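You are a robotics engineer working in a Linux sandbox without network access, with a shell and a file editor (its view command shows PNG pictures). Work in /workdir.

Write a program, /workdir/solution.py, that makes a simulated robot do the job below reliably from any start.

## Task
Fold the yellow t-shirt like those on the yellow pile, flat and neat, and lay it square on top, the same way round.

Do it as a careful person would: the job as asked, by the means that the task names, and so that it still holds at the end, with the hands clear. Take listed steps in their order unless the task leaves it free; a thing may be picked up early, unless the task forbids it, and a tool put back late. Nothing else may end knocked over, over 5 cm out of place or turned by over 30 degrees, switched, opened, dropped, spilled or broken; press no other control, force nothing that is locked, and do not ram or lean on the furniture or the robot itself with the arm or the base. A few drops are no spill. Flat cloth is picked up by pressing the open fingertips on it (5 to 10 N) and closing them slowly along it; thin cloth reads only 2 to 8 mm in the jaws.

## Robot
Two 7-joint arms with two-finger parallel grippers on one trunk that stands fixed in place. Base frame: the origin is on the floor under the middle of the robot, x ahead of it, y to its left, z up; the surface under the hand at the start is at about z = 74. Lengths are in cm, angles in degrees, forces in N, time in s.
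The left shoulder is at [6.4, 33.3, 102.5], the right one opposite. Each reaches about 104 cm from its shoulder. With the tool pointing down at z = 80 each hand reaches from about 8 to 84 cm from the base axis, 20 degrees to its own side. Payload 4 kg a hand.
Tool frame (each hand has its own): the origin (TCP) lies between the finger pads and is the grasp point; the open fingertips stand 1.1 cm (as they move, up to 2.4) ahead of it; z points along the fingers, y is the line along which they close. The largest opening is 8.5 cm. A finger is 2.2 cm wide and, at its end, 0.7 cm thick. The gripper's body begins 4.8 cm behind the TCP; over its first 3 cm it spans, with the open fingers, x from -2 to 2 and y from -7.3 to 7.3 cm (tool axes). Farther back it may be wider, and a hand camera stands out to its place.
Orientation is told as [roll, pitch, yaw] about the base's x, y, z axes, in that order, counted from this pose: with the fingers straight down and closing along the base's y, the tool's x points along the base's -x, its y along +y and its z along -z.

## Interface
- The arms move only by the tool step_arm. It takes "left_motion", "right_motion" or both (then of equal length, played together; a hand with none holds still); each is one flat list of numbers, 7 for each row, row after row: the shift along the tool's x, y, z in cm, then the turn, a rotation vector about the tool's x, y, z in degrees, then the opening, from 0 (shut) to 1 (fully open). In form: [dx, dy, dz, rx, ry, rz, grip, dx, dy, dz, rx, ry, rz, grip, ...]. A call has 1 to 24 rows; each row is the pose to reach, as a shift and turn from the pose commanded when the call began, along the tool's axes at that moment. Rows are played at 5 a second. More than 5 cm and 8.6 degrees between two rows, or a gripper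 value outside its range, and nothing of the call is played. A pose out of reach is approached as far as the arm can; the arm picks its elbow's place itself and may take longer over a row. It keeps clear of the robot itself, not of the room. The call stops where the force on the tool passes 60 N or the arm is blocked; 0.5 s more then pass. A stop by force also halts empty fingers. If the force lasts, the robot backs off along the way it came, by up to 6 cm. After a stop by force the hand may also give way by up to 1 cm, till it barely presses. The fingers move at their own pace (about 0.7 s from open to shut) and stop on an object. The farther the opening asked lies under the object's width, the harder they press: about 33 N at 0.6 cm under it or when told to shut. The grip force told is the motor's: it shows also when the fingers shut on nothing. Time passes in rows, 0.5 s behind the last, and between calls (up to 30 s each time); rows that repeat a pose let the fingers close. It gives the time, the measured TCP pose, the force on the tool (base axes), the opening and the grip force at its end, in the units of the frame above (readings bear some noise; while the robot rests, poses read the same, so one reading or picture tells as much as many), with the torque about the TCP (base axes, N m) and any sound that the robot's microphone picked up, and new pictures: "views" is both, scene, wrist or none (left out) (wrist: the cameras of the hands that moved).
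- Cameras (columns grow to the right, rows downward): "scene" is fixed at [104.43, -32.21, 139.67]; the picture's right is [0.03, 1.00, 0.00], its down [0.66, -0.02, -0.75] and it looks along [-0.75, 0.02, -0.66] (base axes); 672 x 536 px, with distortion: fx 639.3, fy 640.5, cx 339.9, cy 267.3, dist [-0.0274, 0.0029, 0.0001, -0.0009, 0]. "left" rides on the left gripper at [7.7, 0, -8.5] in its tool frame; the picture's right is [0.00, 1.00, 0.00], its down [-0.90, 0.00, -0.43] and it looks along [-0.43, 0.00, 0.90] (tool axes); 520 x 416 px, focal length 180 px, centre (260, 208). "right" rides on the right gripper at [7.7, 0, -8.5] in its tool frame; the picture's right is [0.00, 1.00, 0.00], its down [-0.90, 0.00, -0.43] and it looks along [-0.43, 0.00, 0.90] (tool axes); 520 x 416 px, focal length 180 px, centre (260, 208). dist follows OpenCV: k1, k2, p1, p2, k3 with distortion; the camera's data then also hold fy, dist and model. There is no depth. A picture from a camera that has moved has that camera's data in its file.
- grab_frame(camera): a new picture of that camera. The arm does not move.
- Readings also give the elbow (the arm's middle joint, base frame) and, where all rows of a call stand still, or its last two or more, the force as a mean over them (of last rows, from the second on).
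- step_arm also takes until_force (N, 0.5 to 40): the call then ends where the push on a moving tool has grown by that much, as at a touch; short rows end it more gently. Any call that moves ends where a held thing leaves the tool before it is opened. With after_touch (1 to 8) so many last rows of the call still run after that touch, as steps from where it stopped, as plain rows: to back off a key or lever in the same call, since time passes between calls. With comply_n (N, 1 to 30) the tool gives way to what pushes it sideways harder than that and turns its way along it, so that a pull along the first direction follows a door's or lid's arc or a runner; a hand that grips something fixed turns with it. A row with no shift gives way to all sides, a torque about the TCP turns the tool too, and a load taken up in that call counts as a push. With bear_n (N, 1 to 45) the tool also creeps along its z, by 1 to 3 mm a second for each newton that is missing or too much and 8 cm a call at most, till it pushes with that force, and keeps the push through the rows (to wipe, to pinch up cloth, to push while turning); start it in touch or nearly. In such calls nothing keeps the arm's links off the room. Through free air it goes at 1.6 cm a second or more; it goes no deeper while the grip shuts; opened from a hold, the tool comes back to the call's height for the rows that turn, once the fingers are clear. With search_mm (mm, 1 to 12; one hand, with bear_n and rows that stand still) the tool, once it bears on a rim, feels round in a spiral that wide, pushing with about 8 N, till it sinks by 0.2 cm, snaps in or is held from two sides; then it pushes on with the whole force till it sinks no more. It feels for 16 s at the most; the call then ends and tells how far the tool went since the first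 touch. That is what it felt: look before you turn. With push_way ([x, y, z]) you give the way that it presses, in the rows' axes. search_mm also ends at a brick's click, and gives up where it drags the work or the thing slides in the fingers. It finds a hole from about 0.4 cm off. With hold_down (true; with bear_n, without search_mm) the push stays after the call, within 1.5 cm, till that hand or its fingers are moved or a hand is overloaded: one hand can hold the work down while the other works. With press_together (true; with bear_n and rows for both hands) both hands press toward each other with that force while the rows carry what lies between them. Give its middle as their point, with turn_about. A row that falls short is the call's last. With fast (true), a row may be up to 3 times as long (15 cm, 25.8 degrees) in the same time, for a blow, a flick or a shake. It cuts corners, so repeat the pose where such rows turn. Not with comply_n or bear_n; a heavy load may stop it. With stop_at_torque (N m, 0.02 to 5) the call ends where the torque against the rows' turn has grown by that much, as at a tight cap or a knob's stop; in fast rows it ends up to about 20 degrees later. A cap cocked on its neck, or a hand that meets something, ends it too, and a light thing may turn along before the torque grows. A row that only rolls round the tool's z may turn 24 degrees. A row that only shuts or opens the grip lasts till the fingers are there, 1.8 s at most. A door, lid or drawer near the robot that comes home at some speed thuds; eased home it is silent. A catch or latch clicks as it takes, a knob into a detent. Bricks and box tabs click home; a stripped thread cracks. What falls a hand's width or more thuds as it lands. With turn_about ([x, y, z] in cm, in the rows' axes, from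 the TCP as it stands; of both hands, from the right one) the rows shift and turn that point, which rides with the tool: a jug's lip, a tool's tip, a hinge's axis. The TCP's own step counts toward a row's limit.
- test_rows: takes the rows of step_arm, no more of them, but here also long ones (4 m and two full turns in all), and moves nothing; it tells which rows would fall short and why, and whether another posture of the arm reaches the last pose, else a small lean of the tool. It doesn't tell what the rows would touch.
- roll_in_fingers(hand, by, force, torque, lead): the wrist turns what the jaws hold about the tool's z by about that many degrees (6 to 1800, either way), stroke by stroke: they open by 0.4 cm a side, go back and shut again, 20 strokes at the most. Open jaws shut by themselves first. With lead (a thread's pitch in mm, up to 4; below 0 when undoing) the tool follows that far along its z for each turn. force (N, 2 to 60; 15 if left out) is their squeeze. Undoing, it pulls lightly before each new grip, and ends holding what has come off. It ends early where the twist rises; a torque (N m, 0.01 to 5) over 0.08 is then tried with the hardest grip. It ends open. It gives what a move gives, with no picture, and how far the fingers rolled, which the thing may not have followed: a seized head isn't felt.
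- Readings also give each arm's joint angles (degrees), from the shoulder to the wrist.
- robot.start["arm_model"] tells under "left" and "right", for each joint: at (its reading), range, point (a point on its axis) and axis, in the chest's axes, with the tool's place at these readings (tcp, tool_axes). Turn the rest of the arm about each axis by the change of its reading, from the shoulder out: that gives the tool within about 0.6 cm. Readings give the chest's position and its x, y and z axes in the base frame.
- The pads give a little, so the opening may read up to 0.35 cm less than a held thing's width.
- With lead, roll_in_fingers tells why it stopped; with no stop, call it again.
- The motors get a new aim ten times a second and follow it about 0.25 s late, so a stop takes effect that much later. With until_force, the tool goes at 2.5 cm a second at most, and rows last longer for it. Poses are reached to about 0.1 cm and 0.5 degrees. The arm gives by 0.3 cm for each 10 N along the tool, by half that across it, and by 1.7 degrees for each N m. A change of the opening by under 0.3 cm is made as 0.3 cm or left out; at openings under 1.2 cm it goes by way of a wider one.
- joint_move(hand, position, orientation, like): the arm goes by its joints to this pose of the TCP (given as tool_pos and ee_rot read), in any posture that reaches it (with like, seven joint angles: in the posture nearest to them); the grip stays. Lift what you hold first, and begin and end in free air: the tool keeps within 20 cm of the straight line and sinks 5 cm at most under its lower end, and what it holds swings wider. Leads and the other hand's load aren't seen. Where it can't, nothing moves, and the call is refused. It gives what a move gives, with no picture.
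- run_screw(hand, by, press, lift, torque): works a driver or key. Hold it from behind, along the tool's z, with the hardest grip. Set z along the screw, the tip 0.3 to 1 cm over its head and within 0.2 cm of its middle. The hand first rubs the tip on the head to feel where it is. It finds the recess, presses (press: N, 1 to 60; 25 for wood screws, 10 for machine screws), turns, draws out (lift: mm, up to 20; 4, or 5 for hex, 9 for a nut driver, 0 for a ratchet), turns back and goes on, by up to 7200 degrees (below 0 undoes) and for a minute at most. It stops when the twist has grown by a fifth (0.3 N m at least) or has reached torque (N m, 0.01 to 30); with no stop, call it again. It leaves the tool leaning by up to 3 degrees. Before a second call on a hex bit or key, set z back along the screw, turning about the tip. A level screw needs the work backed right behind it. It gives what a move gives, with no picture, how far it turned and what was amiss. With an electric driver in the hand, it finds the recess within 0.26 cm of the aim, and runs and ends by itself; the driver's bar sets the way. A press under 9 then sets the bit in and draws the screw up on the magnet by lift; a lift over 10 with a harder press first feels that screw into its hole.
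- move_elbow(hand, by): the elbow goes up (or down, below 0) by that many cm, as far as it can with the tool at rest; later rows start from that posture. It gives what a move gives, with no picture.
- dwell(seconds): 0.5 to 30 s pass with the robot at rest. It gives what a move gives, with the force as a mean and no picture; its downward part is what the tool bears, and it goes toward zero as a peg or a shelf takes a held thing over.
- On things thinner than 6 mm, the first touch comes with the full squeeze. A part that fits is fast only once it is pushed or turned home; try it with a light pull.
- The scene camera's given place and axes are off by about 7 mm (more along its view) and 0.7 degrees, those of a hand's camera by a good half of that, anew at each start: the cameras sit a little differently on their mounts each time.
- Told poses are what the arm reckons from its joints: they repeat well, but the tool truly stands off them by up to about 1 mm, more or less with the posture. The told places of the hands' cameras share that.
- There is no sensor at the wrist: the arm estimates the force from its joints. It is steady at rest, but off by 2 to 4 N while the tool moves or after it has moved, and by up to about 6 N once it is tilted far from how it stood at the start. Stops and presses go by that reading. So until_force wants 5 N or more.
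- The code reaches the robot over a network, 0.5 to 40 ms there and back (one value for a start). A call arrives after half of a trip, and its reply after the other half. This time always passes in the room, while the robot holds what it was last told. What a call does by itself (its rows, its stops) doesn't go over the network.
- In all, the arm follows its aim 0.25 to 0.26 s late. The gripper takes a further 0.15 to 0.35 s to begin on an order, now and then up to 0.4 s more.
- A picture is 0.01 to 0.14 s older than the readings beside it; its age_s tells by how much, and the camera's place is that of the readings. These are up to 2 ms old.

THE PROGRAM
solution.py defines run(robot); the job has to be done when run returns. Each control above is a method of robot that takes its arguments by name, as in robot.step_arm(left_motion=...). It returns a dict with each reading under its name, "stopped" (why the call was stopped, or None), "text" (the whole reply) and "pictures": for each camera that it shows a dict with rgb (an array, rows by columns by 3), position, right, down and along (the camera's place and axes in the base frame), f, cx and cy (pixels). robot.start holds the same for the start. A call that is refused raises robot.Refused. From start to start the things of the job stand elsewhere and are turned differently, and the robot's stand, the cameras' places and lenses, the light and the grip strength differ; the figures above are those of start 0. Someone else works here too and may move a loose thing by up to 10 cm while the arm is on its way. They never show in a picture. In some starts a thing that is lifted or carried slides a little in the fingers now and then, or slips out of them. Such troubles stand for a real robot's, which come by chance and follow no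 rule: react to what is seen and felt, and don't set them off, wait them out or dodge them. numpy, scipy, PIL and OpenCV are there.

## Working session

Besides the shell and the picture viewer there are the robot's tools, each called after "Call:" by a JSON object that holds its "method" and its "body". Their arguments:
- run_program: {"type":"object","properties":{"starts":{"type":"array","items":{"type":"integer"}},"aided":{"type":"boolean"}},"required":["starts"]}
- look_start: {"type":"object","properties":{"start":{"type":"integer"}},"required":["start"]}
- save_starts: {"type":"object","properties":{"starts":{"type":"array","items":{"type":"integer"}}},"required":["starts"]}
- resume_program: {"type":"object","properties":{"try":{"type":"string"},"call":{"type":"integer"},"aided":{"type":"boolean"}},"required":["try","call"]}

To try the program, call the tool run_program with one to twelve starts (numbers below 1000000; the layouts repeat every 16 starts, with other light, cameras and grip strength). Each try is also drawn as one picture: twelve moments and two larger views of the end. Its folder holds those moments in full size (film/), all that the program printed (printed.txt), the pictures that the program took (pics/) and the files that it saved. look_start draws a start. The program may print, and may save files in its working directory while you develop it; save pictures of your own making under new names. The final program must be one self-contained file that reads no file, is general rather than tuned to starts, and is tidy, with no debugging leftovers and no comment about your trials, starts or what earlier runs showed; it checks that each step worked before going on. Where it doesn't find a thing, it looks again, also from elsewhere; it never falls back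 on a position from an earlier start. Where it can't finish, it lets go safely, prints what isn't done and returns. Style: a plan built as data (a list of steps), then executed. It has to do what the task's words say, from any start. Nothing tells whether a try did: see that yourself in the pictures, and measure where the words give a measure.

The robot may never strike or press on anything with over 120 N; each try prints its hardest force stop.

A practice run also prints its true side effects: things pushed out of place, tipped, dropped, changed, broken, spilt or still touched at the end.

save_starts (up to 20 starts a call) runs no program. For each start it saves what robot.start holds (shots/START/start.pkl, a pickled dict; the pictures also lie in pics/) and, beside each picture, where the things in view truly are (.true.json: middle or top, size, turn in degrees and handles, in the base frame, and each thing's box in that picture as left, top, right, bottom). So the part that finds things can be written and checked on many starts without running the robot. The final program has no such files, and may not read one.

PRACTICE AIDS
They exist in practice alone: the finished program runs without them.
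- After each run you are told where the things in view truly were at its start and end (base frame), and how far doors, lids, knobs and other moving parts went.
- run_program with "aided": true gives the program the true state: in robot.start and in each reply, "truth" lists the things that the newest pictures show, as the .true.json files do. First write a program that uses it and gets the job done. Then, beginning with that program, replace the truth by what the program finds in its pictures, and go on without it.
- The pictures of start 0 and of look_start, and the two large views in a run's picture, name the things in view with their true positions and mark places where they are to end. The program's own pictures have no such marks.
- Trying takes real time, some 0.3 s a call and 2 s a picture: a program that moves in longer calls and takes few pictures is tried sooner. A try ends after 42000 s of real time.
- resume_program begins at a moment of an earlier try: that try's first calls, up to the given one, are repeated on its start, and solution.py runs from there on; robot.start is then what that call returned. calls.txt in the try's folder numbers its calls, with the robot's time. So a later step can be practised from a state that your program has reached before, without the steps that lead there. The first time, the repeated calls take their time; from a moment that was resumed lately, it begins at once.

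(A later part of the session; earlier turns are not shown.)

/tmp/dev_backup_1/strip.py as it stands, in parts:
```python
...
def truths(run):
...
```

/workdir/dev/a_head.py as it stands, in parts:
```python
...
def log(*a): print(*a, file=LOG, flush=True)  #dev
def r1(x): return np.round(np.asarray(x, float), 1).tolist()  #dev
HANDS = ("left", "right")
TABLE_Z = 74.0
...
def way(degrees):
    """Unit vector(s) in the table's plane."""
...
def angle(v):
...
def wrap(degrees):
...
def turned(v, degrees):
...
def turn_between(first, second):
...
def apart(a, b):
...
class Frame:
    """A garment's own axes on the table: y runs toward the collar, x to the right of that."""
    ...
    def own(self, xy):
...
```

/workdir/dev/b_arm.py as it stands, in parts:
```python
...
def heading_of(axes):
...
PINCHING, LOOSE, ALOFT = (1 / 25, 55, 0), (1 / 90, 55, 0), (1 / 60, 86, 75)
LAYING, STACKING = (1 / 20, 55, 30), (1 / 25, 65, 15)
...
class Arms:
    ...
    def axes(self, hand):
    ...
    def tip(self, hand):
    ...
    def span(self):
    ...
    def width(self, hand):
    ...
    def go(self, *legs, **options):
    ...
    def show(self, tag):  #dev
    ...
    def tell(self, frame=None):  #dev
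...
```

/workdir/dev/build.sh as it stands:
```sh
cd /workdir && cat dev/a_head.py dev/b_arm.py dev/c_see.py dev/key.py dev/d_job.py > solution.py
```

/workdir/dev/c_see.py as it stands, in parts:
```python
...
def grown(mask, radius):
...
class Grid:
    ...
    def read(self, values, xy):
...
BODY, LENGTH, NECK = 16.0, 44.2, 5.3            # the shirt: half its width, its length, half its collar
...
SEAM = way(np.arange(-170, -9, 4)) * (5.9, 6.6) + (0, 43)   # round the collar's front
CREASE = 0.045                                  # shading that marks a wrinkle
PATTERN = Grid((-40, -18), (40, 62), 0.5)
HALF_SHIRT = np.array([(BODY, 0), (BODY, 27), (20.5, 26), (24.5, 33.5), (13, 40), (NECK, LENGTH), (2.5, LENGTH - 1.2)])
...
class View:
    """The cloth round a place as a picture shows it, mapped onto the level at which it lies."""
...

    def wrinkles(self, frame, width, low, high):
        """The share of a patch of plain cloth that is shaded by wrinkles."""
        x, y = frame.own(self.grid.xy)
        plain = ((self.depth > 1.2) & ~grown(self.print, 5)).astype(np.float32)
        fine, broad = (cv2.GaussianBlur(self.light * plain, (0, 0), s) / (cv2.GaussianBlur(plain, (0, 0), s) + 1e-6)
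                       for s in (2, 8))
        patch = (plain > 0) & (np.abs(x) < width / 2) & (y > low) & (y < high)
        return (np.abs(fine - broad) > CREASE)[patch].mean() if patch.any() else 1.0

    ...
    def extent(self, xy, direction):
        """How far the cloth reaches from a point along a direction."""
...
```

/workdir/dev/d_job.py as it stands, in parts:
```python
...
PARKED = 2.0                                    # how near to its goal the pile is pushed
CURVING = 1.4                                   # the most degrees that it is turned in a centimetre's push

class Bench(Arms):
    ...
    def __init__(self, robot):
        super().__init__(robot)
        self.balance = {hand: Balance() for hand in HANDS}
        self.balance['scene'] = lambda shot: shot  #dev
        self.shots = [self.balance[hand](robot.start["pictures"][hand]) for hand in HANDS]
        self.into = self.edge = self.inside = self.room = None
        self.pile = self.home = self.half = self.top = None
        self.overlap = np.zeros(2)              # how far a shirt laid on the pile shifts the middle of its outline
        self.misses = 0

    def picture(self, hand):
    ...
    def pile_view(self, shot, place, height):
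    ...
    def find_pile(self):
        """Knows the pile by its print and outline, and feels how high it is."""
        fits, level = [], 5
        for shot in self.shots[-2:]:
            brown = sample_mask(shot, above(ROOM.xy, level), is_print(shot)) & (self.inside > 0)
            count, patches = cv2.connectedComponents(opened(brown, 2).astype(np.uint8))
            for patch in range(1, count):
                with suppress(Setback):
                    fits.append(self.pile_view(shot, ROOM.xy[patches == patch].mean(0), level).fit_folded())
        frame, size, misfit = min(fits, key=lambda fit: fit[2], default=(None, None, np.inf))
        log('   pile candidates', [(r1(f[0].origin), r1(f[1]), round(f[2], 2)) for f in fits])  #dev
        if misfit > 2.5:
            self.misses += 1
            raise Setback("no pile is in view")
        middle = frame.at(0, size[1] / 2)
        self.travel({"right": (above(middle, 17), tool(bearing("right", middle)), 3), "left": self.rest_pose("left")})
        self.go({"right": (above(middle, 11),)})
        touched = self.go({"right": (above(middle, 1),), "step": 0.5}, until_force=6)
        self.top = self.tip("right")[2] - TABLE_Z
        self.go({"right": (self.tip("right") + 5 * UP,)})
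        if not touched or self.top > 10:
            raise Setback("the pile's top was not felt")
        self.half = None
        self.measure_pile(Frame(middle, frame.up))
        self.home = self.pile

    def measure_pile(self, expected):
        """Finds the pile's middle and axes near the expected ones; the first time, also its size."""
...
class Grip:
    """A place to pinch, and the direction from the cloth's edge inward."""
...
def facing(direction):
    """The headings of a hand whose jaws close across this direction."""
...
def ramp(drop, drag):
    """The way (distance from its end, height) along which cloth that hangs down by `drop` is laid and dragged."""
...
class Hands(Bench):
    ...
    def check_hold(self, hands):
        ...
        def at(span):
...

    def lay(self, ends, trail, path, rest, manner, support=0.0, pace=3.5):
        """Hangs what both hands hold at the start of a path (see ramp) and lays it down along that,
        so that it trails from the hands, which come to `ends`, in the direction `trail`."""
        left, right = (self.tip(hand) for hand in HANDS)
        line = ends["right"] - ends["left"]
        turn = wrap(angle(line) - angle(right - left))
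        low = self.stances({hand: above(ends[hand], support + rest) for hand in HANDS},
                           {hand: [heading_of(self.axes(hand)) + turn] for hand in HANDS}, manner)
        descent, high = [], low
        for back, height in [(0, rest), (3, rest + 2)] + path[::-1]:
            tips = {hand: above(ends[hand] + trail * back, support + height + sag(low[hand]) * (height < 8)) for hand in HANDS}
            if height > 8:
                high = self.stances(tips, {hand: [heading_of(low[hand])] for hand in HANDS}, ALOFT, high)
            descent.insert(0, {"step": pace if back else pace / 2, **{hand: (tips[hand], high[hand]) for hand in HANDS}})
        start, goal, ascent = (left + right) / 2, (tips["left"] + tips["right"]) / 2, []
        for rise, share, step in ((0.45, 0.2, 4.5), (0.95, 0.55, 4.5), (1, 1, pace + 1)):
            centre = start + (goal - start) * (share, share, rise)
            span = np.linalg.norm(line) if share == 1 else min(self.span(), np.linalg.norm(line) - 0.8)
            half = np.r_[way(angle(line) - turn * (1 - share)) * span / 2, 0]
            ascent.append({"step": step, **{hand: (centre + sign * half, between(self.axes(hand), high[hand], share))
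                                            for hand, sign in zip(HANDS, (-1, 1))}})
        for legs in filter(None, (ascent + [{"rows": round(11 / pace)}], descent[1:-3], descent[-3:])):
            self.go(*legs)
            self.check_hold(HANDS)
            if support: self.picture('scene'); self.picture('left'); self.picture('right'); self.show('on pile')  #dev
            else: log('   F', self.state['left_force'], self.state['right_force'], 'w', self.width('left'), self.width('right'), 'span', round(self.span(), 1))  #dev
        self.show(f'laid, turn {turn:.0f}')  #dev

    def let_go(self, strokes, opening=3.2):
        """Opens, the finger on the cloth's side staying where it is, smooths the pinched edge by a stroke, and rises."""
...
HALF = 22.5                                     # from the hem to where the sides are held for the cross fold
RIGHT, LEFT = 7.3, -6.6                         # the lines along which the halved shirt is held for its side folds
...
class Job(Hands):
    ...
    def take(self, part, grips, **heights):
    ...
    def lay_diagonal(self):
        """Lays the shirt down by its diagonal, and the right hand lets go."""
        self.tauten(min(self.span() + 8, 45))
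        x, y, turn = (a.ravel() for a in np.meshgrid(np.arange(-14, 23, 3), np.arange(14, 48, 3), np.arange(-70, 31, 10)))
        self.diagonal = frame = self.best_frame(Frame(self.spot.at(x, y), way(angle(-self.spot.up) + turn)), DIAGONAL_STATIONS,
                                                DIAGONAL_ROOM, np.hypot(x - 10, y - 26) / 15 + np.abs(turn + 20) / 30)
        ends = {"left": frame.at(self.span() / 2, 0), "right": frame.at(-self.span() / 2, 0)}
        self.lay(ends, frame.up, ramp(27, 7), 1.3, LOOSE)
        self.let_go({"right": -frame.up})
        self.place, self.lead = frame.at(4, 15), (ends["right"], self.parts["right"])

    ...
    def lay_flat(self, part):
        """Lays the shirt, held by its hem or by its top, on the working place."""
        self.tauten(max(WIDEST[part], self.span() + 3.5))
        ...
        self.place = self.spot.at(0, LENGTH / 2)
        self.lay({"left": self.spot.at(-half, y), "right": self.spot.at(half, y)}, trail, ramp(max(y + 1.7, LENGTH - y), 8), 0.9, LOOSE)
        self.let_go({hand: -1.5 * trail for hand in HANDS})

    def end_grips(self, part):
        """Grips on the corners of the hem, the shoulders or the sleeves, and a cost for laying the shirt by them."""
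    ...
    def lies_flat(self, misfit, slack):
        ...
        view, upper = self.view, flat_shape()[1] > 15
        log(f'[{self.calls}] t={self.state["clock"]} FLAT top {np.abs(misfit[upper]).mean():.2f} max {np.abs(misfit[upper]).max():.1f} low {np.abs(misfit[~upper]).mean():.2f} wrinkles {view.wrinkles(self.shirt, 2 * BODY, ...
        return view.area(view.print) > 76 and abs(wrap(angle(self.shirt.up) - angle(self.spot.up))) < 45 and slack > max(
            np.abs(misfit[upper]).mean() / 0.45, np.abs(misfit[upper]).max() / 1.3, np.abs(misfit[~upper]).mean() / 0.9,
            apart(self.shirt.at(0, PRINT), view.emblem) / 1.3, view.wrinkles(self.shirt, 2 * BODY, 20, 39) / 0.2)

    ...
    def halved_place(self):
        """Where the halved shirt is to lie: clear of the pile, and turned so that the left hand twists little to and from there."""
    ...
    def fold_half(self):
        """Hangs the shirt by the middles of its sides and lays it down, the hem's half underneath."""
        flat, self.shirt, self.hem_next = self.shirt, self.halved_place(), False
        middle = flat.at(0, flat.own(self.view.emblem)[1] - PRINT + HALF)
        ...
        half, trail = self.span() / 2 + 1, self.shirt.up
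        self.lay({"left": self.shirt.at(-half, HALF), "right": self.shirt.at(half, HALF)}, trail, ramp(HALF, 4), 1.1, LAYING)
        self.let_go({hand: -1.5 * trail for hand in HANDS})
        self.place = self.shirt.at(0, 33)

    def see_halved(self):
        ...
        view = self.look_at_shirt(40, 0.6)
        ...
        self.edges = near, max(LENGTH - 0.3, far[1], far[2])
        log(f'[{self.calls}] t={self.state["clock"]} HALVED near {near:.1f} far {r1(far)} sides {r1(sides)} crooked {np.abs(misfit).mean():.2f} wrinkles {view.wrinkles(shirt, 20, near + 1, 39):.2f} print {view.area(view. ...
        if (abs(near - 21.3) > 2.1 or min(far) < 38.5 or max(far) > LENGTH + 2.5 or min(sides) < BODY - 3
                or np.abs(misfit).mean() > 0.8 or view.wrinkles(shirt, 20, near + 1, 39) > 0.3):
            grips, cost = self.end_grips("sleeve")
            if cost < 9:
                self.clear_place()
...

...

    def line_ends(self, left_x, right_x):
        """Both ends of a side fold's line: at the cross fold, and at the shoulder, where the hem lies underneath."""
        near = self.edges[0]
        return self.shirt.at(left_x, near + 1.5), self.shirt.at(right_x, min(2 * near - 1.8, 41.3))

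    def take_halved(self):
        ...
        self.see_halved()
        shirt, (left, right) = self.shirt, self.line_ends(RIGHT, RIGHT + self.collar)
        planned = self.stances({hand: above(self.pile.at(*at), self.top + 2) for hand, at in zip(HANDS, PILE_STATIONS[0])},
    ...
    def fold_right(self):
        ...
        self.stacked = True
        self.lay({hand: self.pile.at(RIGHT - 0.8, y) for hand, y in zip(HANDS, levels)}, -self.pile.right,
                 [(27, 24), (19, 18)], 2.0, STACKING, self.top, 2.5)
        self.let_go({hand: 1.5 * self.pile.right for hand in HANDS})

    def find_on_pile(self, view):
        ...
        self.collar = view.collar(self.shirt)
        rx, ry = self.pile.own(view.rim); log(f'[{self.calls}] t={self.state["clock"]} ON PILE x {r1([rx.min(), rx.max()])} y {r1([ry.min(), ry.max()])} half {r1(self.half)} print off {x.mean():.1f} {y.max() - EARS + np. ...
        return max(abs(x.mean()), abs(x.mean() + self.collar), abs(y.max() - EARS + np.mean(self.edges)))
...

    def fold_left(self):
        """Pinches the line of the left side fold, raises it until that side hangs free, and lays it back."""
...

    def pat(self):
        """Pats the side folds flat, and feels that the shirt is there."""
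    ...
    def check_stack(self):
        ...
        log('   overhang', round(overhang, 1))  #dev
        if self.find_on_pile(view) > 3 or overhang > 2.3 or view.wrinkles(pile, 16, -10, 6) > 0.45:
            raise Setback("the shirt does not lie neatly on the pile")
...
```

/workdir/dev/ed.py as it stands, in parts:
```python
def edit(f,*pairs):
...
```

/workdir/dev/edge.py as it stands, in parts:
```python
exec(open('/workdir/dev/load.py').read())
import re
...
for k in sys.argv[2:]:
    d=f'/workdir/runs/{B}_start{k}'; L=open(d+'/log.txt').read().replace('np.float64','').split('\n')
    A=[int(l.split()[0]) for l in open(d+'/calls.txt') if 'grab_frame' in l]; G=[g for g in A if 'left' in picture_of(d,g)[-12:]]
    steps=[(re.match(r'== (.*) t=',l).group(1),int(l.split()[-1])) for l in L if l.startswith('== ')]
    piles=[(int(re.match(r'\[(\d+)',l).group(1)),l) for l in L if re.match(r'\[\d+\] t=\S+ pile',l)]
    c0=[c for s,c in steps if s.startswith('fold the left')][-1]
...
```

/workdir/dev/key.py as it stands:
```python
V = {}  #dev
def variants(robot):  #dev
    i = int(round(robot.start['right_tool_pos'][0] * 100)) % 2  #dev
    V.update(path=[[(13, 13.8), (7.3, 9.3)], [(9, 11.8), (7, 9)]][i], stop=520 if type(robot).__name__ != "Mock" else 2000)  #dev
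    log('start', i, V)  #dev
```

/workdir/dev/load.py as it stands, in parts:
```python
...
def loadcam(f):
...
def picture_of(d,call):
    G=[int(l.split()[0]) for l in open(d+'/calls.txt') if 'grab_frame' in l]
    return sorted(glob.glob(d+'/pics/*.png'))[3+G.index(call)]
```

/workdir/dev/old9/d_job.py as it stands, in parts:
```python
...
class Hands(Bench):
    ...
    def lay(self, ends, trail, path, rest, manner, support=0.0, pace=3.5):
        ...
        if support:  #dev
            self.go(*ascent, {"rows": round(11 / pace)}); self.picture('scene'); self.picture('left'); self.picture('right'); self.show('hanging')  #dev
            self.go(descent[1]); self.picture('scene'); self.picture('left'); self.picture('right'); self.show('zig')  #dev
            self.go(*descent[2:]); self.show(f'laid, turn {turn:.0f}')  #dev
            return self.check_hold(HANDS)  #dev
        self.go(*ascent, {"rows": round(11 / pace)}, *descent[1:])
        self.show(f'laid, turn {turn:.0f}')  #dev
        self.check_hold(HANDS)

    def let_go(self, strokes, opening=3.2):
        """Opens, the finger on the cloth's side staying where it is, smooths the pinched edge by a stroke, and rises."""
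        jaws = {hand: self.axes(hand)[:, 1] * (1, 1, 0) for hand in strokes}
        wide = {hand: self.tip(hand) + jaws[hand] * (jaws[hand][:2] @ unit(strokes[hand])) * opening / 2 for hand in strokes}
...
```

View /workdir/pics/v.png

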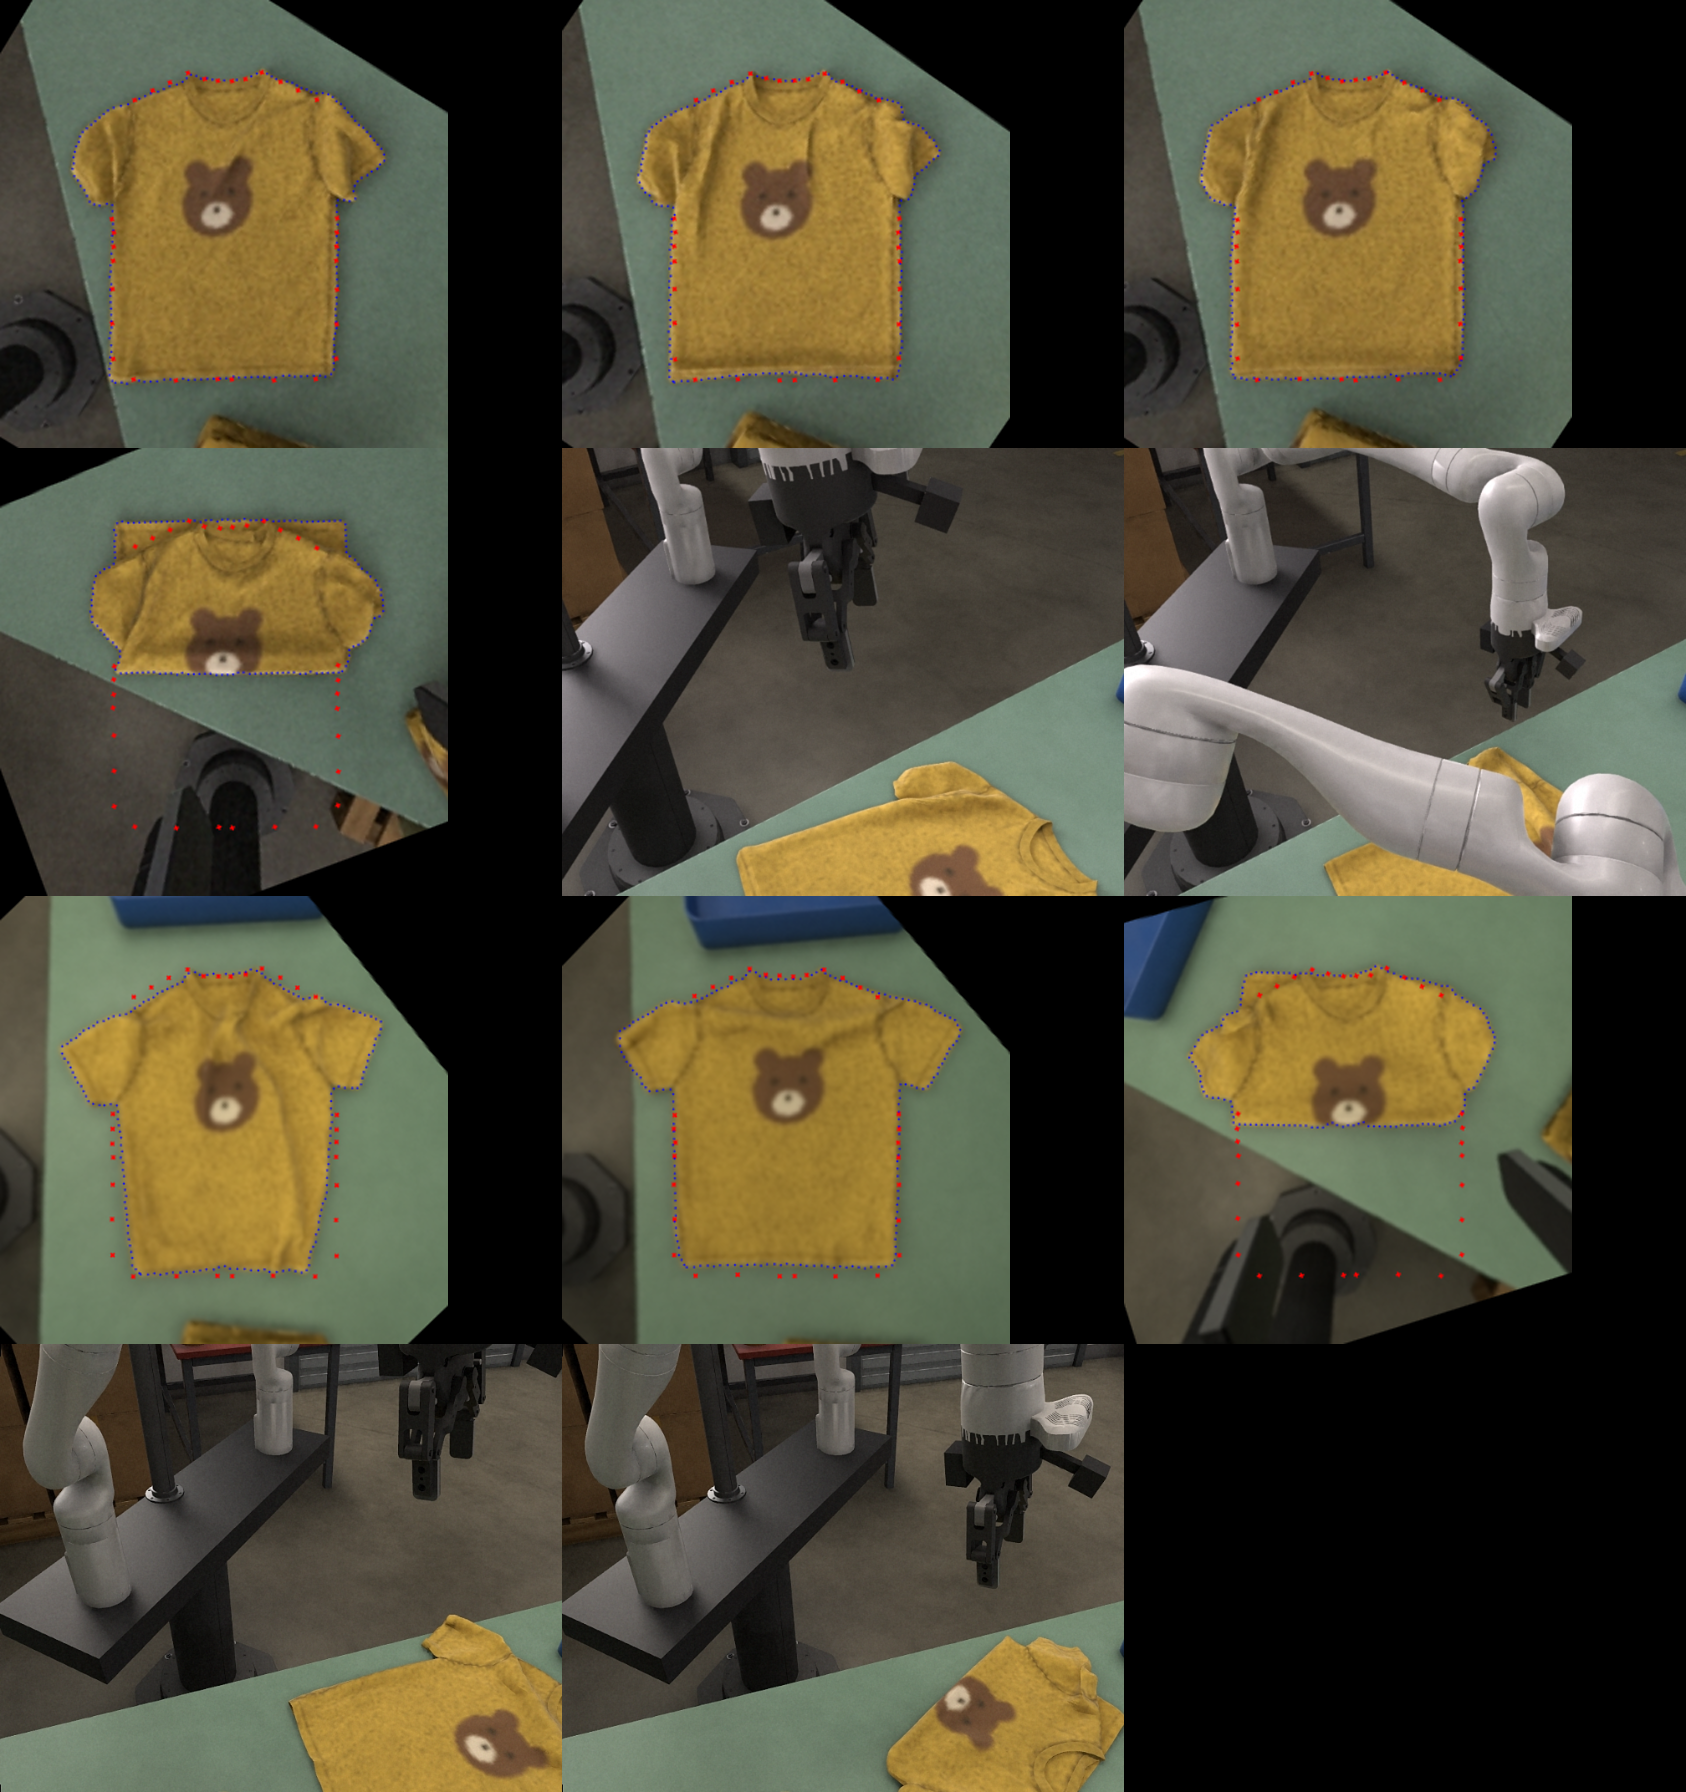

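```bash
cd /workdir; cat > dev/light.py <<'E'
exec(open('/workdir/dev/load.py').read())
import re
for d in sorted(glob.glob('/workdir/runs/01[247]_start*')):
    L=open(d+'/log.txt').read().replace('np.float64','').split('\n')
    pl=[l for l in L if re.match(r'\[\d+\] t=\S+ pile',l)]
    if not pl: continue
    m=re.search(r'\[(\d+)\].* pile (\[.*?\]) (\S+) .* top (\S+)',pl[0]); est=Frame(np.array(eval(m[2])),way(float(m[3]))); top=float(m[4])
    G=[int(l.split()[0]) for l in open(d+'/calls.txt') if 'grab_frame' in l]; g=[x for x in G if x<=int(m[1])+1 and 'right' in picture_of(d,x)[-12:]][-1]
    shot=loadcam(picture_of(d,g)); v=View(shot,est.origin,top-0.3,22,lambda level: apart(level[...,:2],est.origin)<21)
    x,y=est.own(v.grid.xy); plain=((v.depth>1.2)&~grown(v.print,5)).astype(np.float32)
    fine,broad=(cv2.GaussianBlur(v.light*plain,(0,0),s)/(cv2.GaussianBlur(plain,(0,0),s)+1e-6) for s in (2,8))
    patch=(plain>0)&(np.abs(x)<8)&(y>-10)&(y<6); a=np.abs(fine-broad)[patch]
    w=[float(re.search(r'wrinkles (\S+)',l)[1]) for l in L if 'FLAT' in l]; p=[float(re.search(r'wrinkles (\S+)',l)[1]) for l in L if 'ON PILE' in l or 'HALVED near' in l]
    print(d[-11:],f'pile share {v.wrinkles(est,16,-10,6):.2f} mean {a.mean():.3f} p80 {np.percentile(a,80):.3f} light {np.exp(np.median(v.light[patch])):.0f} flat min {min(w,default=0):.2f}',p)
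E
python3 dev/light.py
```

```text
012_start34 pile share 0.37 mean 0.039 p80 0.061 light 116 flat min 0.36 []
012_start35 pile share 0.18 mean 0.030 p80 0.043 light 152 flat min 0.10 []
012_start36 pile share 0.18 mean 0.029 p80 0.043 light 155 flat min 0.15 []
012_start37 pile share 0.37 mean 0.039 p80 0.060 light 124 flat min 0.19 []
012_start39 pile share 0.14 mean 0.028 p80 0.040 light 143 flat min 0.18 []
012_start40 pile share 0.25 mean 0.032 p80 0.050 light 157 flat min 0.12 [0.07, 0.1]
012_start41 pile share 0.20 mean 0.031 p80 0.045 light 127 flat min 0.08 []
012_start42 pile share 0.30 mean 0.036 p80 0.052 light 156 flat min 0.16 []
012_start43 pile share 0.42 mean 0.042 p80 0.064 light 137 flat min 0.26 []
012_start44 pile share 0.15 mean 0.028 p80 0.040 light 161 flat min 0.19 []
012_start46 pile share 0.29 mean 0.035 p80 0.053 light 141 flat min 0.22 []
012_start47 pile share 0.38 mean 0.039 p80 0.058 light 136 flat min 0.13 [0.23, 0.19, 0.47, 0.4]
014_start48 pile share 0.24 mean 0.032 p80 0.049 light 141 flat min 0.04 [0.13, 0.12]
014_start49 pile share 0.17 mean 0.031 p80 0.042 light 136 flat min 0.09 [0.05, 0.05]
014_start50 pile share 0.20 mean 0.030 p80 0.044 light 177 flat min 0.07 [0.14, 0.13]
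014_start51 pile share 0.17 mean 0.030 p80 0.042 light 133 flat min 0.09 [0.04, 0.04]
014_start53 pile share 0.40 mean 0.043 p80 0.068 light 119 flat min 0.26 []
014_start54 pile share 0.27 mean 0.036 p80 0.051 light 136 flat min 0.20 [0.08, 0.08]
014_start56 pile share 0.15 mean 0.028 p80 0.039 light 153 flat min 0.09 [0.07, 0.08]
014_start57 pile share 0.23 mean 0.033 p80 0.048 light 162 flat min 0.11 [0.05, 0.05]
014_start58 pile share 0.19 mean 0.030 p80 0.044 light 160 flat min 0.13 [0.03, 0.04]
014_start61 pile share 0.13 mean 0.026 p80 0.038 light 153 flat min 0.10 [0.02, 0.02]
014_start62 pile share 0.41 mean 0.044 p80 0.071 light 140 flat min 0.09 [0.16, 0.17, 0.1]
014_start63 pile share 0.30 mean 0.036 p80 0.053 light 138 flat min 0.26 []
017_start65 pile share 0.12 mean 0.025 p80 0.036 light 164 flat min 0.13 [0.05, 0.04, 0.03, 0.08, 0.12]
017_start68 pile share 0.15 mean 0.027 p80 0.040 light 141 flat min 0.09 [0.1, 0.08, 0.03, 0.08, 0.09]
017_start69 pile share 0.18 mean 0.030 p80 0.044 light 141 flat min 0.14 [0.05, 0.05, 0.15, 0.13, 0.23]
017_start70 pile share 0.18 mean 0.028 p80 0.042 light 109 flat min 0.20 [0.23, 0.21, 0.13, 0.08, 0.17]
017_start71 pile share 0.36 mean 0.039 p80 0.059 light 125 flat min 0.09 [0.08, 0.07, 0.19, 0.21, 0.26]
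017_start72 pile share 0.13 mean 0.025 p80 0.037 light 169 flat min 0.07 [0.01, 0.02, 0.02, 0.06, 0.06]
017_start74 pile share 0.14 mean 0.028 p80 0.040 light 149 flat min 0.06 [0.06]
017_start75 pile share 0.17 mean 0.032 p80 0.043 light 145 flat min 0.08 [0.03, 0.02, 0.03, 0.12, 0.15]
017_start76 pile share 0.18 mean 0.031 p80 0.044 light 118 flat min 0.19 [0.07, 0.06, 0.07, 0.13, 0.15]
017_start77 pile share 0.15 mean 0.027 p80 0.041 light 157 flat min 0.12 [0.03, 0.03, 0.04, 0.22, 0.12]
017_start78 pile share 0.33 mean 0.037 p80 0.057 light 165 flat min 0.11 [0.09, 0.08, 0.24, 0.25, 0.19]
017_start79 pile share 0.38 mean 0.040 p80 0.064 light 123 flat min 0.12 [0.42, 0.22]
```

```bash
cd /workdir; mkdir -p dev/old17; cp dev/a_head.py dev/b_arm.py dev/c_see.py dev/d_job.py dev/key.py dev/old17/; cat dev/ed.py dev/build.sh; grep -h "HALVED near" runs/01[24]_start*/log.txt | sed -E 's/.*HALVED //' | cut -c1-90; python3 - <<'E'
exec(open('dev/ed.py').read())
edit('dev/c_see.py',
('''CREASE = 0.045                                  # shading that marks a wrinkle
''',''),
('''    def wrinkles(self, frame, width, low, high):
        """The share of a patch of plain cloth that is shaded by wrinkles."""''','''    def shading(self, frame, width, low, high):
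        """How much lighter or darker than their surroundings the points in a patch of plain cloth are."""'''),
('''        return (np.abs(fine - broad) > CREASE)[patch].mean() if patch.any() else 1.0''','''        return np.abs(fine - broad)[patch] if patch.any() else np.ones(1)'''))
edit('dev/d_job.py',
('''CURVING = 1.4 ''','''FACE = (16, -10, 6)                             # the patch between a folded shirt's collar and its fold: width, from, to
CURVING = 1.4 '''),
('''        self.overlap = np.zeros(2)              # how''','''        self.crease = None                      # shading that marks a wrinkle in this light
        self.overlap = np.zeros(2)              # how'''),
('''        self.measure_pile(Frame(middle, frame.up))
        self.home = self.pile
''','''        shot = self.measure_pile(Frame(middle, frame.up))
        self.home = self.pile
        self.crease = max(np.percentile(self.pile_view(shot, self.pile.origin, self.top - 0.3).shading(self.pile, *FACE), 83), 0.045)
        log('   crease', round(self.crease, 3))  #dev

    def wrinkles(self, view, frame, *patch):
        """The share of a patch that is more shaded than the pile's smooth top."""
        return (view.shading(frame, *patch) > self.crease).mean()
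'''),
('''    def lay(self, ends, trail, path, rest, manner, support=0.0, pace=3.5):
        """Hangs what both hands hold at the start of a path (see ramp) and lays it down along that,
        so that it trails from the hands, which come to `ends`, in the direction `trail`."""''',
'''    def hang(self, ends, trail, path, rest, manner, support=0.0, pace=3.5):
        """Hangs what both hands hold at the start of a path (see ramp). Gives the legs that lay it down
        along that, so that it trails from the hands, which come to `ends`, in the direction `trail`."""'''),
('''        for legs in filter(None, (ascent + [{"rows": round(11 / pace)}], descent[1:-3], descent[-3:])):
            self.go(*legs)
            self.check_hold(HANDS)
            if support: self.picture('scene'); self.picture('left'); self.picture('right'); self.show('on pile')  #dev
            else: log('   F', self.state['left_force'], self.state['right_force'], 'w', self.width('left'), self.width('right'), 'span', round(self.span(), 1))  #dev
        self.show(f'laid, turn {turn:.0f}')  #dev
''','''        self.go(*ascent, {"rows": round(11 / pace)})
        self.check_hold(HANDS)
        self.show(f'hung, turn {turn:.0f}'); self.picture('scene')  #dev
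        return descent[1:]

    def lay(self, legs):
        self.go(*legs)
        self.check_hold(HANDS)
        self.show('laid')  #dev
        if self.tip('left')[2] > TABLE_Z + 6: self.picture('scene')  #dev
'''),
('self.lay(ends, frame.up, ramp(27, 7), 1.3, LOOSE)','self.lay(self.hang(ends, frame.up, ramp(27, 7), 1.3, LOOSE))'),
('''        self.lay({"left": self.spot.at(-half, y), "right": self.spot.at(half, y)}, trail, ramp(max(y + 1.7, LENGTH - y), 8), 0.9, LOOSE)
''','''        ends = {"left": self.spot.at(-half, y), "right": self.spot.at(half, y)}
        self.lay(self.hang(ends, trail, ramp(max(y + 1.7, LENGTH - y), 8), 0.9, LOOSE))
'''),
('''        self.lay({"left": self.shirt.at(-half, HALF), "right": self.shirt.at(half, HALF)}, trail, ramp(HALF, 4), 1.1, LAYING)
''','''        ends = {"left": self.shirt.at(-half, HALF), "right": self.shirt.at(half, HALF)}
        self.lay(self.hang(ends, trail, ramp(HALF, 4), 1.1, LAYING))
'''),
('''        self.lay({hand: self.pile.at(RIGHT - 0.8, y) for hand, y in zip(HANDS, levels)}, -self.pile.right,
                 [(27, 24), (19, 18)], 2.0, STACKING, self.top, 2.5)
''','''        ends = {hand: self.pile.at(RIGHT - 0.8, y) for hand, y in zip(HANDS, levels)}
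        self.lay(self.hang(ends, -self.pile.right, [(27, 24), (19, 18)], 2.0, STACKING, self.top, 2.5))
'''),
('''        if (abs(near - 21.3) > 2.1 or min(far) < 38.5 or max(far) > LENGTH + 2.5 or min(sides) < BODY - 3
                or np.abs(misfit).mean() > 0.8 or view.wrinkles(shirt, 20, near + 1, 39) > 0.3):
            grips, cost = self.end_grips("sleeve")
''','''        hem_shows = max(far[0], far[3]) > 2 * near - 2.4
        if (abs(near - 21.3) > 2.1 or not hem_shows or min(far) < 37.5 or max(far) > LENGTH + 2.5 or min(sides) < BODY - 3
                or np.abs(misfit).mean() > 0.8 or self.wrinkles(view, shirt, 20, near + 1, 39) > 0.4):
            grips, cost = self.end_grips("sleeve")
            self.hem_next, self.lays = True, 1
'''),
('flat, self.shirt, self.hem_next = self.shirt, self.halved_place(), False','flat, self.shirt = self.shirt, self.halved_place()'),
('''    def line_ends(self, left_x, right_x):
        """Both ends of a side fold's line: at the cross fold, and at the shoulder, where the hem lies underneath."""
        near = self.edges[0]
        return self.shirt.at(left_x, near + 1.5), self.shirt.at(right_x, min(2 * near - 1.8, 41.3))''',
'''    def line_ends(self, left_x, right_x, margin):
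        """Both ends of a side fold's line: at the cross fold, and at the shoulder, a margin inside the hem that lies underneath."""
        near = self.edges[0]
        return self.shirt.at(left_x, near + 1.5), self.shirt.at(right_x, np.clip(2 * near, 40.5, 43.1) - margin)'''),
('self.line_ends(RIGHT, RIGHT + self.collar)','self.line_ends(RIGHT, RIGHT + self.collar, 1.9)'),
('''overhang > 2.3 or view.wrinkles(pile, 16, -10, 6) > 0.45''','''overhang > 1.9 or self.wrinkles(view, pile, *FACE) > 0.45'''),
('''view.wrinkles(self.shirt, 2 * BODY, 20, 39) / 0.2)''','''self.wrinkles(view, self.shirt, 2 * BODY, 20, 39) / 0.2)'''),
('{view.wrinkles(self.shirt, 2 * BODY, 20, 39):.2f}','{self.wrinkles(view, self.shirt, 2 * BODY, 20, 39):.2f}'),
('{view.wrinkles(shirt, 20, near + 1, 39):.2f}','{self.wrinkles(view, shirt, 20, near + 1, 39):.2f}'),
('{view.wrinkles(self.pile, 16, -10, 6):.2f}','{self.wrinkles(view, self.pile, *FACE):.2f}'),
)
s=open('dev/d_job.py').read()
a=s.index('    def fold_left(self):'); b=s.index('    def pat(self):')
s=s[:a]+'''    def follow_pile(self):
        """A pinch at the cross fold may swivel the pile about the other hand. While the shirt's left side is raised,
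        the pile's left edge shows by how much; its own taper is allowed for."""
        pile, levels = self.pile, np.arange(-8, 1.5)
        with suppress(Setback):
            view = self.pile_view(self.picture("left"), pile.origin, self.top - 0.7)
            edge = np.array([view.extent(pile.at(0, y), -pile.right) for y in levels])
            up = turned(pile.up, np.clip(np.degrees(np.median(edge[5:] - edge[:5]) / 5) - 4.5, 0, 12))
            pivot = self.taken["right"][0][:2]
            self.pile = Frame(Frame(pivot, up).at(*-np.array(pile.own(pivot))), up)
            log('   edge', r1(self.half[0] - edge), 'swivel', round(turn_between(pile.up, up), 1), 'truth', [(t['centre'], wrap(t['yaw'] + 90)) for k, t in self.truths.items() if k != 'shirt']); self.tell(self.pile)  #dev

    def fold_left(self):
        """Pinches the line of the left side fold, raises it until that side hangs free, and lays it back."""
        pile, x = self.pile, LEFT - self.pile.own(self.shirt.origin)[0]
        self.take(None, {hand: Grip(place, pile.right, facing(pile.up), 3.7, least)
                         for hand, place, least in zip(HANDS, self.line_ends(x, x, V['margin']), (0.27, V['least']))}, rest=self.top + 0.6, clear=2)
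        log('   held at', r1([pile.own(self.tip(h)[:2]) for h in HANDS]))  #dev
        log('   TWIST left', [round(wrap(2 * (heading_of(self.axes(h)) - angle(pile.up))) / 2) for h in HANDS], 'lean', [round(np.degrees(np.arcsin(self.axes(h)[2, 0]))) for h in HANDS])  #dev
        ends = {hand: pile.at(LEFT + 0.8, pile.own(self.tip(hand)[:2])[1]) for hand in HANDS}
        legs = self.hang(ends, pile.right + 0.15 * pile.up, [(13.5, 13.8), (7.3, 9.3)], 2.0, STACKING, self.top, 2.5)
        self.follow_pile()
        shift = np.r_[self.pile.at(*pile.own(ends["left"])) - ends["left"], 0]
        self.lay([{**leg, "left": (leg["left"][0] + shift, leg["left"][1])} for leg in legs])
        self.let_go({hand: -1.5 * self.pile.right for hand in HANDS})

'''+s[b:]
open('dev/d_job.py','w').write(s)
open('dev/key.py','w').write('''V = {}  #dev
def variants(robot):  #dev
    i = int(round(robot.start['right_tool_pos'][0] * 100)) % 3  #dev
    V.update(margin=[1.9, 3.4, 3.4][i], least=[0.27, 0.27, 0.38][i], stop=520 if type(robot).__name__ != "Mock" else 2000)  #dev
    log('start', i, V)  #dev
''')
E
grep -n "wrinkles" dev/d_job.py | cut -c1-140; cat dev/mock.py | sed -n 1,105p
```

```text
def edit(f,*pairs):
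    s=open(f).read()
    for a,b in pairs:
        assert s.count(a)==1,(a,s.count(a))
        s=s.replace(a,b)
    open(f,'w').write(s)
def cut(f,a,b,new):
    s=open(f).read(); i=s.index(a); j=s.index(b,i) if b else len(s)
    open(f,'w').write(s[:i]+new+s[j:])
cd /workdir && cat dev/a_head.py dev/b_arm.py dev/c_see.py dev/key.py dev/d_job.py > solution.py
near 20.9 far [41.1, 42.2, 42.7, 40.5] sides [15.8, 16.2] crooked 0.06 wrinkles 0.07 print
near 20.8 far [40.9, 42.0, 42.7, 40.3] sides [15.8, 16.2] crooked 0.08 wrinkles 0.10 print
near 20.4 far [40.4, 41.2, 41.7, 39.7] sides [15.3, 16.9] crooked 0.10 wrinkles 0.23 print
near 20.4 far [40.3, 41.3, 41.9, 39.8] sides [15.2, 16.9] crooked 0.11 wrinkles 0.19 print
near 22.6 far [44.0, 44.1, 44.1, 43.7] sides [15.8, 17.6] crooked 0.10 wrinkles 0.13 print
near 22.5 far [43.9, 44.1, 43.9, 43.6] sides [16.4, 17.7] crooked 0.11 wrinkles 0.12 print
near 21.4 far [40.0, 42.0, 42.8, 41.6] sides [14.7, 17.5] crooked 0.07 wrinkles 0.05 print
near 21.3 far [39.8, 42.0, 42.7, 41.5] sides [14.8, 17.5] crooked 0.07 wrinkles 0.05 print
near 23.5 far [42.8, 44.8, 45.1, 44.1] sides [15.0, 17.3] crooked 0.13 wrinkles 0.14 print
near 23.4 far [42.9, 44.7, 44.9, 44.1] sides [14.9, 17.3] crooked 0.11 wrinkles 0.13 print
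near 21.1 far [41.5, 42.4, 42.0, 40.7] sides [15.7, 16.5] crooked 0.16 wrinkles 0.04 print
near 21.1 far [41.5, 42.4, 42.1, 40.7] sides [15.6, 16.5] crooked 0.17 wrinkles 0.04 print
near 22.5 far [45.1, 44.8, 44.5, 44.5] sides [16.6, 16.6] crooked 0.05 wrinkles 0.08 print
near 22.4 far [45.0, 44.8, 44.3, 44.4] sides [16.6, 16.6] crooked 0.03 wrinkles 0.08 print
near 22.8 far [45.7, 45.9, 45.3, 45.2] sides [17.7, 17.0] crooked 0.07 wrinkles 0.07 print
near 22.8 far [45.8, 45.9, 45.4, 45.3] sides [18.0, 17.0] crooked 0.08 wrinkles 0.08 print
near 22.8 far [44.1, 44.2, 44.0, 43.7] sides [17.0, 16.2] crooked 0.07 wrinkles 0.05 print
near 22.9 far [44.3, 44.3, 44.0, 43.8] sides [17.5, 16.2] crooked 0.04 wrinkles 0.05 print
near 21.8 far [39.3, 43.2, 43.4, 42.9] sides [14.8, 16.2] crooked 0.08 wrinkles 0.03 print
near 21.8 far [39.5, 43.1, 43.4, 42.9] sides [15.0, 16.3] crooked 0.10 wrinkles 0.04 print
near 21.9 far [43.2, 43.9, 43.8, 43.0] sides [16.7, 16.3] crooked 0.05 wrinkles 0.02 print
near 21.7 far [43.2, 43.7, 43.6, 42.9] sides [16.6, 16.3] crooked 0.05 wrinkles 0.02 print
near 23.0 far [46.1, 46.5, 46.1, 44.5] sides [16.5, 16.8] crooked 0.08 wrinkles 0.16 print
near 23.1 far [46.5, 46.9, 46.3, 44.6] sides [16.9, 16.7] crooked 0.11 wrinkles 0.17 print
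near 8.1 far [35.2, 42.0, 41.2, 40.7] sides [13.0, 18.9] crooked 0.39 wrinkles 0.10 print 
124:    def wrinkles(self, view, frame, *patch):
610:        log(f'[{self.calls}] t={self.state["clock"]} FLAT top {np.abs(misfit[upper]).mean():.2f} max {np.abs(misfit[upper]).max():.1f} l
613:            apart(self.shirt.at(0, PRINT), view.emblem) / 1.3, self.wrinkles(view, self.shirt, 2 * BODY, 20, 39) / 0.2)
683:        log(f'[{self.calls}] t={self.state["clock"]} HALVED near {near:.1f} far {r1(far)} sides {r1(sides)} crooked {np.abs(misfit).mean
686:                or np.abs(misfit).mean() > 0.8 or self.wrinkles(view, shirt, 20, near + 1, 39) > 0.4):
737:        rx, ry = self.pile.own(view.rim); log(f'[{self.calls}] t={self.state["clock"]} ON PILE x {r1([rx.min(), rx.max()])} y {r1([ry.mi
798:        if self.find_on_pile(view) > 3 or overhang > 1.9 or self.wrinkles(view, pile, *FACE) > 0.45:
"""Kinematic stand-in for the robot: checks row limits, reach and joint ranges."""
import numpy as np, pickle, copy
from scipy.spatial.transform import Rotation as Rot
R0=np.diag([-1.,1,-1])
class Refused(Exception): pass
class Kin:
    def __init__(s,m,chest):
        s.q0=np.radians(m['at']); s.P=np.array(m['point'])+chest; s.A=np.array(m['axis'],float); s.A/=np.linalg.norm(s.A,axis=1)[:,None]
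        s.t=np.array(m['tcp'])+chest; s.R=Rot.from_matrix(np.array(m['tool_axes']).T).as_matrix(); s.lim=np.radians(m['range'])
    def fk(s,q):
        R=np.eye(3); t=np.zeros(3); P=[];A=[]
        Q=Rot.from_rotvec(s.A*(q-s.q0)[:,None]).as_matrix()
        for i in range(7):
            P.append(R@s.P[i]+t); A.append(R@s.A[i])
            t=t+R@(s.P[i]-Q[i]@s.P[i]); R=R@Q[i]
        return R@s.t+t,R@s.R,np.array(P),np.array(A)
    def ik(s,q,p,R,it=30):
        q=q.copy()
        for k in range(it):
            t,Q,P,A=s.fk(q)
            e=np.r_[(p-t)/30,Rot.from_matrix(R@Q.T).as_rotvec()]
            J=np.vstack([np.cross(A,t-P).T/30,A.T])
            Ji=J.T@np.linalg.inv(J@J.T+2e-3*np.eye(6))
            dq=Ji@e
            if k<2: dq+=(np.eye(7)-Ji@J)@(-0.05*q*np.array([0,0,1,0,1,0,0.3]))
            dq*=min(1,0.3/np.abs(dq).max())
            q=np.clip(q+dq,s.lim[:,0],s.lim[:,1])
            if k>2 and np.abs(e).max()<5e-4: break
        t,Q,P,A=s.fk(q)
        return q,np.linalg.norm(p-t),np.degrees(Rot.from_matrix(R@Q.T).magnitude())
class Mock:
    Refused=Refused
    def __init__(s,start,world=None):
        import json
        s.start=pickle.load(open(f'/workdir/shots/{start}/start.pkl','rb'))
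        seen={}
        for c in ['scene','left','right']:
            for t in json.load(open(f'/workdir/shots/{start}/pics/000_{c}.true.json'))['things']:
                t.pop('box',None); seen[json.dumps(t)]=t
        s.start['truth']=list(seen.values())
        s.K={h:Kin(s.start['arm_model'][h],np.array(s.start['chest position'])) for h in('left','right')}
        s.q={h:s.K[h].q0.copy() for h in s.K}; s.w={h:8.5 for h in s.K}; s.t=0; s.short=0; s.world=world; s.calls=0; s.mingap=99; s.near={}; s.film=[]
    def pose(s,h): return s.K[h].fk(s.q[h])[:2]
    def reply(s,stopped=None):
        s.calls+=1
        r={'stopped':stopped,'text':'','clock':round(s.t,1),'pictures':{},'truth':s.world.truth() if s.world else s.start['truth']}
        for h in s.K:
            p,R,P,A=s.K[h].fk(s.q[h])
            r[h+'_tool_pos']=[float(v) for v in p.round(2)]; r[h+'_ee_rot']=[float(v) for v in Rot.from_matrix(R@R0).as_euler('xyz',degrees=True).round(1)]
            r[h+'_force']=r[h+'_mean force']=[0,0,round(s.push(h),1)]; r[h+'_width']=s.world.width(h,s.w[h]) if s.world else max(s.w[h],0.4); r[h+'_joint angles']=[float(v) for v in np.degrees(s.q[h]).round(1)]; r[h+'_elbow']=list(P[3]); r[h+'_grasp_force']=0
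        return r
    def push(s,h):
        p,R=s.pose(h); sn=0.637-(8.5-s.w[h])/2/5.715; t=p+R[:,2]*(1.1+5.715*(np.sqrt(1-sn*sn)-0.771)); z=t[2]-1.1*abs(R[2,0])-(s.w[h]/2+.7)*abs(R[2,1])
        g=s.world.ground(np.array([[t[0],t[1],99.]]))[0]+.3 if s.world else 74.4
        if s.world and g>80 and (np.linalg.norm(s.world.P[s.world.P[:,2]>80,:2]-t[:2],axis=1)<4).any(): g+=1.2
        box=p-8*R[:,2]-6.2*R[:,0]; cam=p-8.5*R[:,2]+9*R[:,0]
        if g>70 and min(box[2],cam[2])<74.7: print('  MOCK: gripper body at the table',h)
        F=max(0,(g-z)*20)
        if F>30: print(f'  MOCK: {h} presses {F:.0f} N call {s.calls+1}')
        return F
    def gap(s):
        pts={}
        for h in s.K:
            p,R,P,A=s.K[h].fk(s.q[h]); c=[P[1],P[3],P[5],p-5*R[:,2]]
            pts[h]=np.vstack([np.linspace(c[i],c[i+1],10) for i in range(3)])
        return np.linalg.norm(pts['left'][:,None]-pts['right'][None],axis=2).min()
    def step_arm(s,left_motion=None,right_motion=None,fast=False,until_force=None,views=None,bear_n=None,**kw):
        M={h:np.array(m,float).reshape(-1,7) for h,m in(('left',left_motion),('right',right_motion)) if m is not None}
        n={len(m) for m in M.values()}; assert len(n)==1; n=n.pop(); assert 1<=n<=24
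        k=3 if fast else 1; P0={h:s.pose(h) for h in M}
        for h,m in M.items():
            assert np.isfinite(m).all()
            d=np.linalg.norm(np.diff(np.vstack([np.zeros(3),m[:,:3]]),axis=0),axis=1)
            Rs=Rot.from_rotvec(np.vstack([np.zeros(3),m[:,3:6]]),degrees=True); a=np.degrees((Rs[:-1].inv()*Rs[1:]).magnitude())
            if d.max()>5*k or a.max()>8.6*k or m[:,6].min()<0 or m[:,6].max()>1: raise Refused(f'row too far {d.max():.1f} {a.max():.1f}')
        stopped=None; creep={h:0 for h in M}
        for i in range(n):
            qs={h:s.q[h].copy() for h in M}
            for h,m in M.items():
                creep[h]+=.4*(bool(bear_n) and s.push(h)<3); p=P0[h][0]+P0[h][1]@(m[i,:3]+[0,0,creep[h]]); R=P0[h][1]@Rot.from_rotvec(m[i,3:6],degrees=True).as_matrix()
                s.q[h],ep,er=s.K[h].ik(s.q[h],p,R); s.w[h]=8.5*m[i,6]
                if ep>0.5 or er>2:
                    print(f'  MOCK: {h} row {i+1}/{n} short by {ep:.1f} cm {er:.0f} deg at {p.round()} q={np.degrees(s.q[h]).round()}'); s.short+=1; stopped='short'
                if s.push(h)>(until_force or 1e9)/2: stopped='the force on the tool changed by as much as was asked'
            if until_force and s.world and len(s.world.held)==2 and s.world.taut(s): stopped='taut'
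            s.t+=max(0.2,max(np.degrees(np.abs(s.q[h]-qs[h]).max()) for h in M)/50)
            g=s.gap(); s.mingap=min(s.mingap,g)
            if g<13: s.near[s.calls+1]=min(s.near.get(s.calls+1,99),round(g))
            if s.world: s.world.step(s)
            if stopped: break
        s.t+=0.5
        if s.world: s.world.step(s); s.world.step(s); s.film.append(s.world.top())
        return s.reply(stopped)
    def joint_move(s,hand,position,orientation,like):
        print('  MOCK: joint_move',hand); s.q[hand]=s.K[hand].ik(np.radians(like),np.array(position),Rot.from_euler('xyz',orientation,degrees=True).as_matrix()@R0,200)[0]; s.t+=4; return s.reply()
    def move_elbow(s,hand,by): s.t+=1; return s.reply()
    def dwell(s,seconds): s.t+=seconds; return s.reply()
    def test_rows(s,**kw): return s.reply()
    def grab_frame(s,camera):
        r=s.reply()
        if camera=='scene': r['pictures']={'scene':s.start['pictures']['scene']}; return r
        p,R=s.pose(camera)
        cam=dict(position=p+R@[7.7,0,-8.5],right=R[:,1],down=R@[-.902,0,-.431],along=R@[-.431,0,.902],f=180.5,cx=260.,cy=208.)
        cam['rgb']=s.world.render(cam) if s.world else np.zeros((416,520,3),np.uint8)
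        r['pictures']={camera:cam}; return r
```

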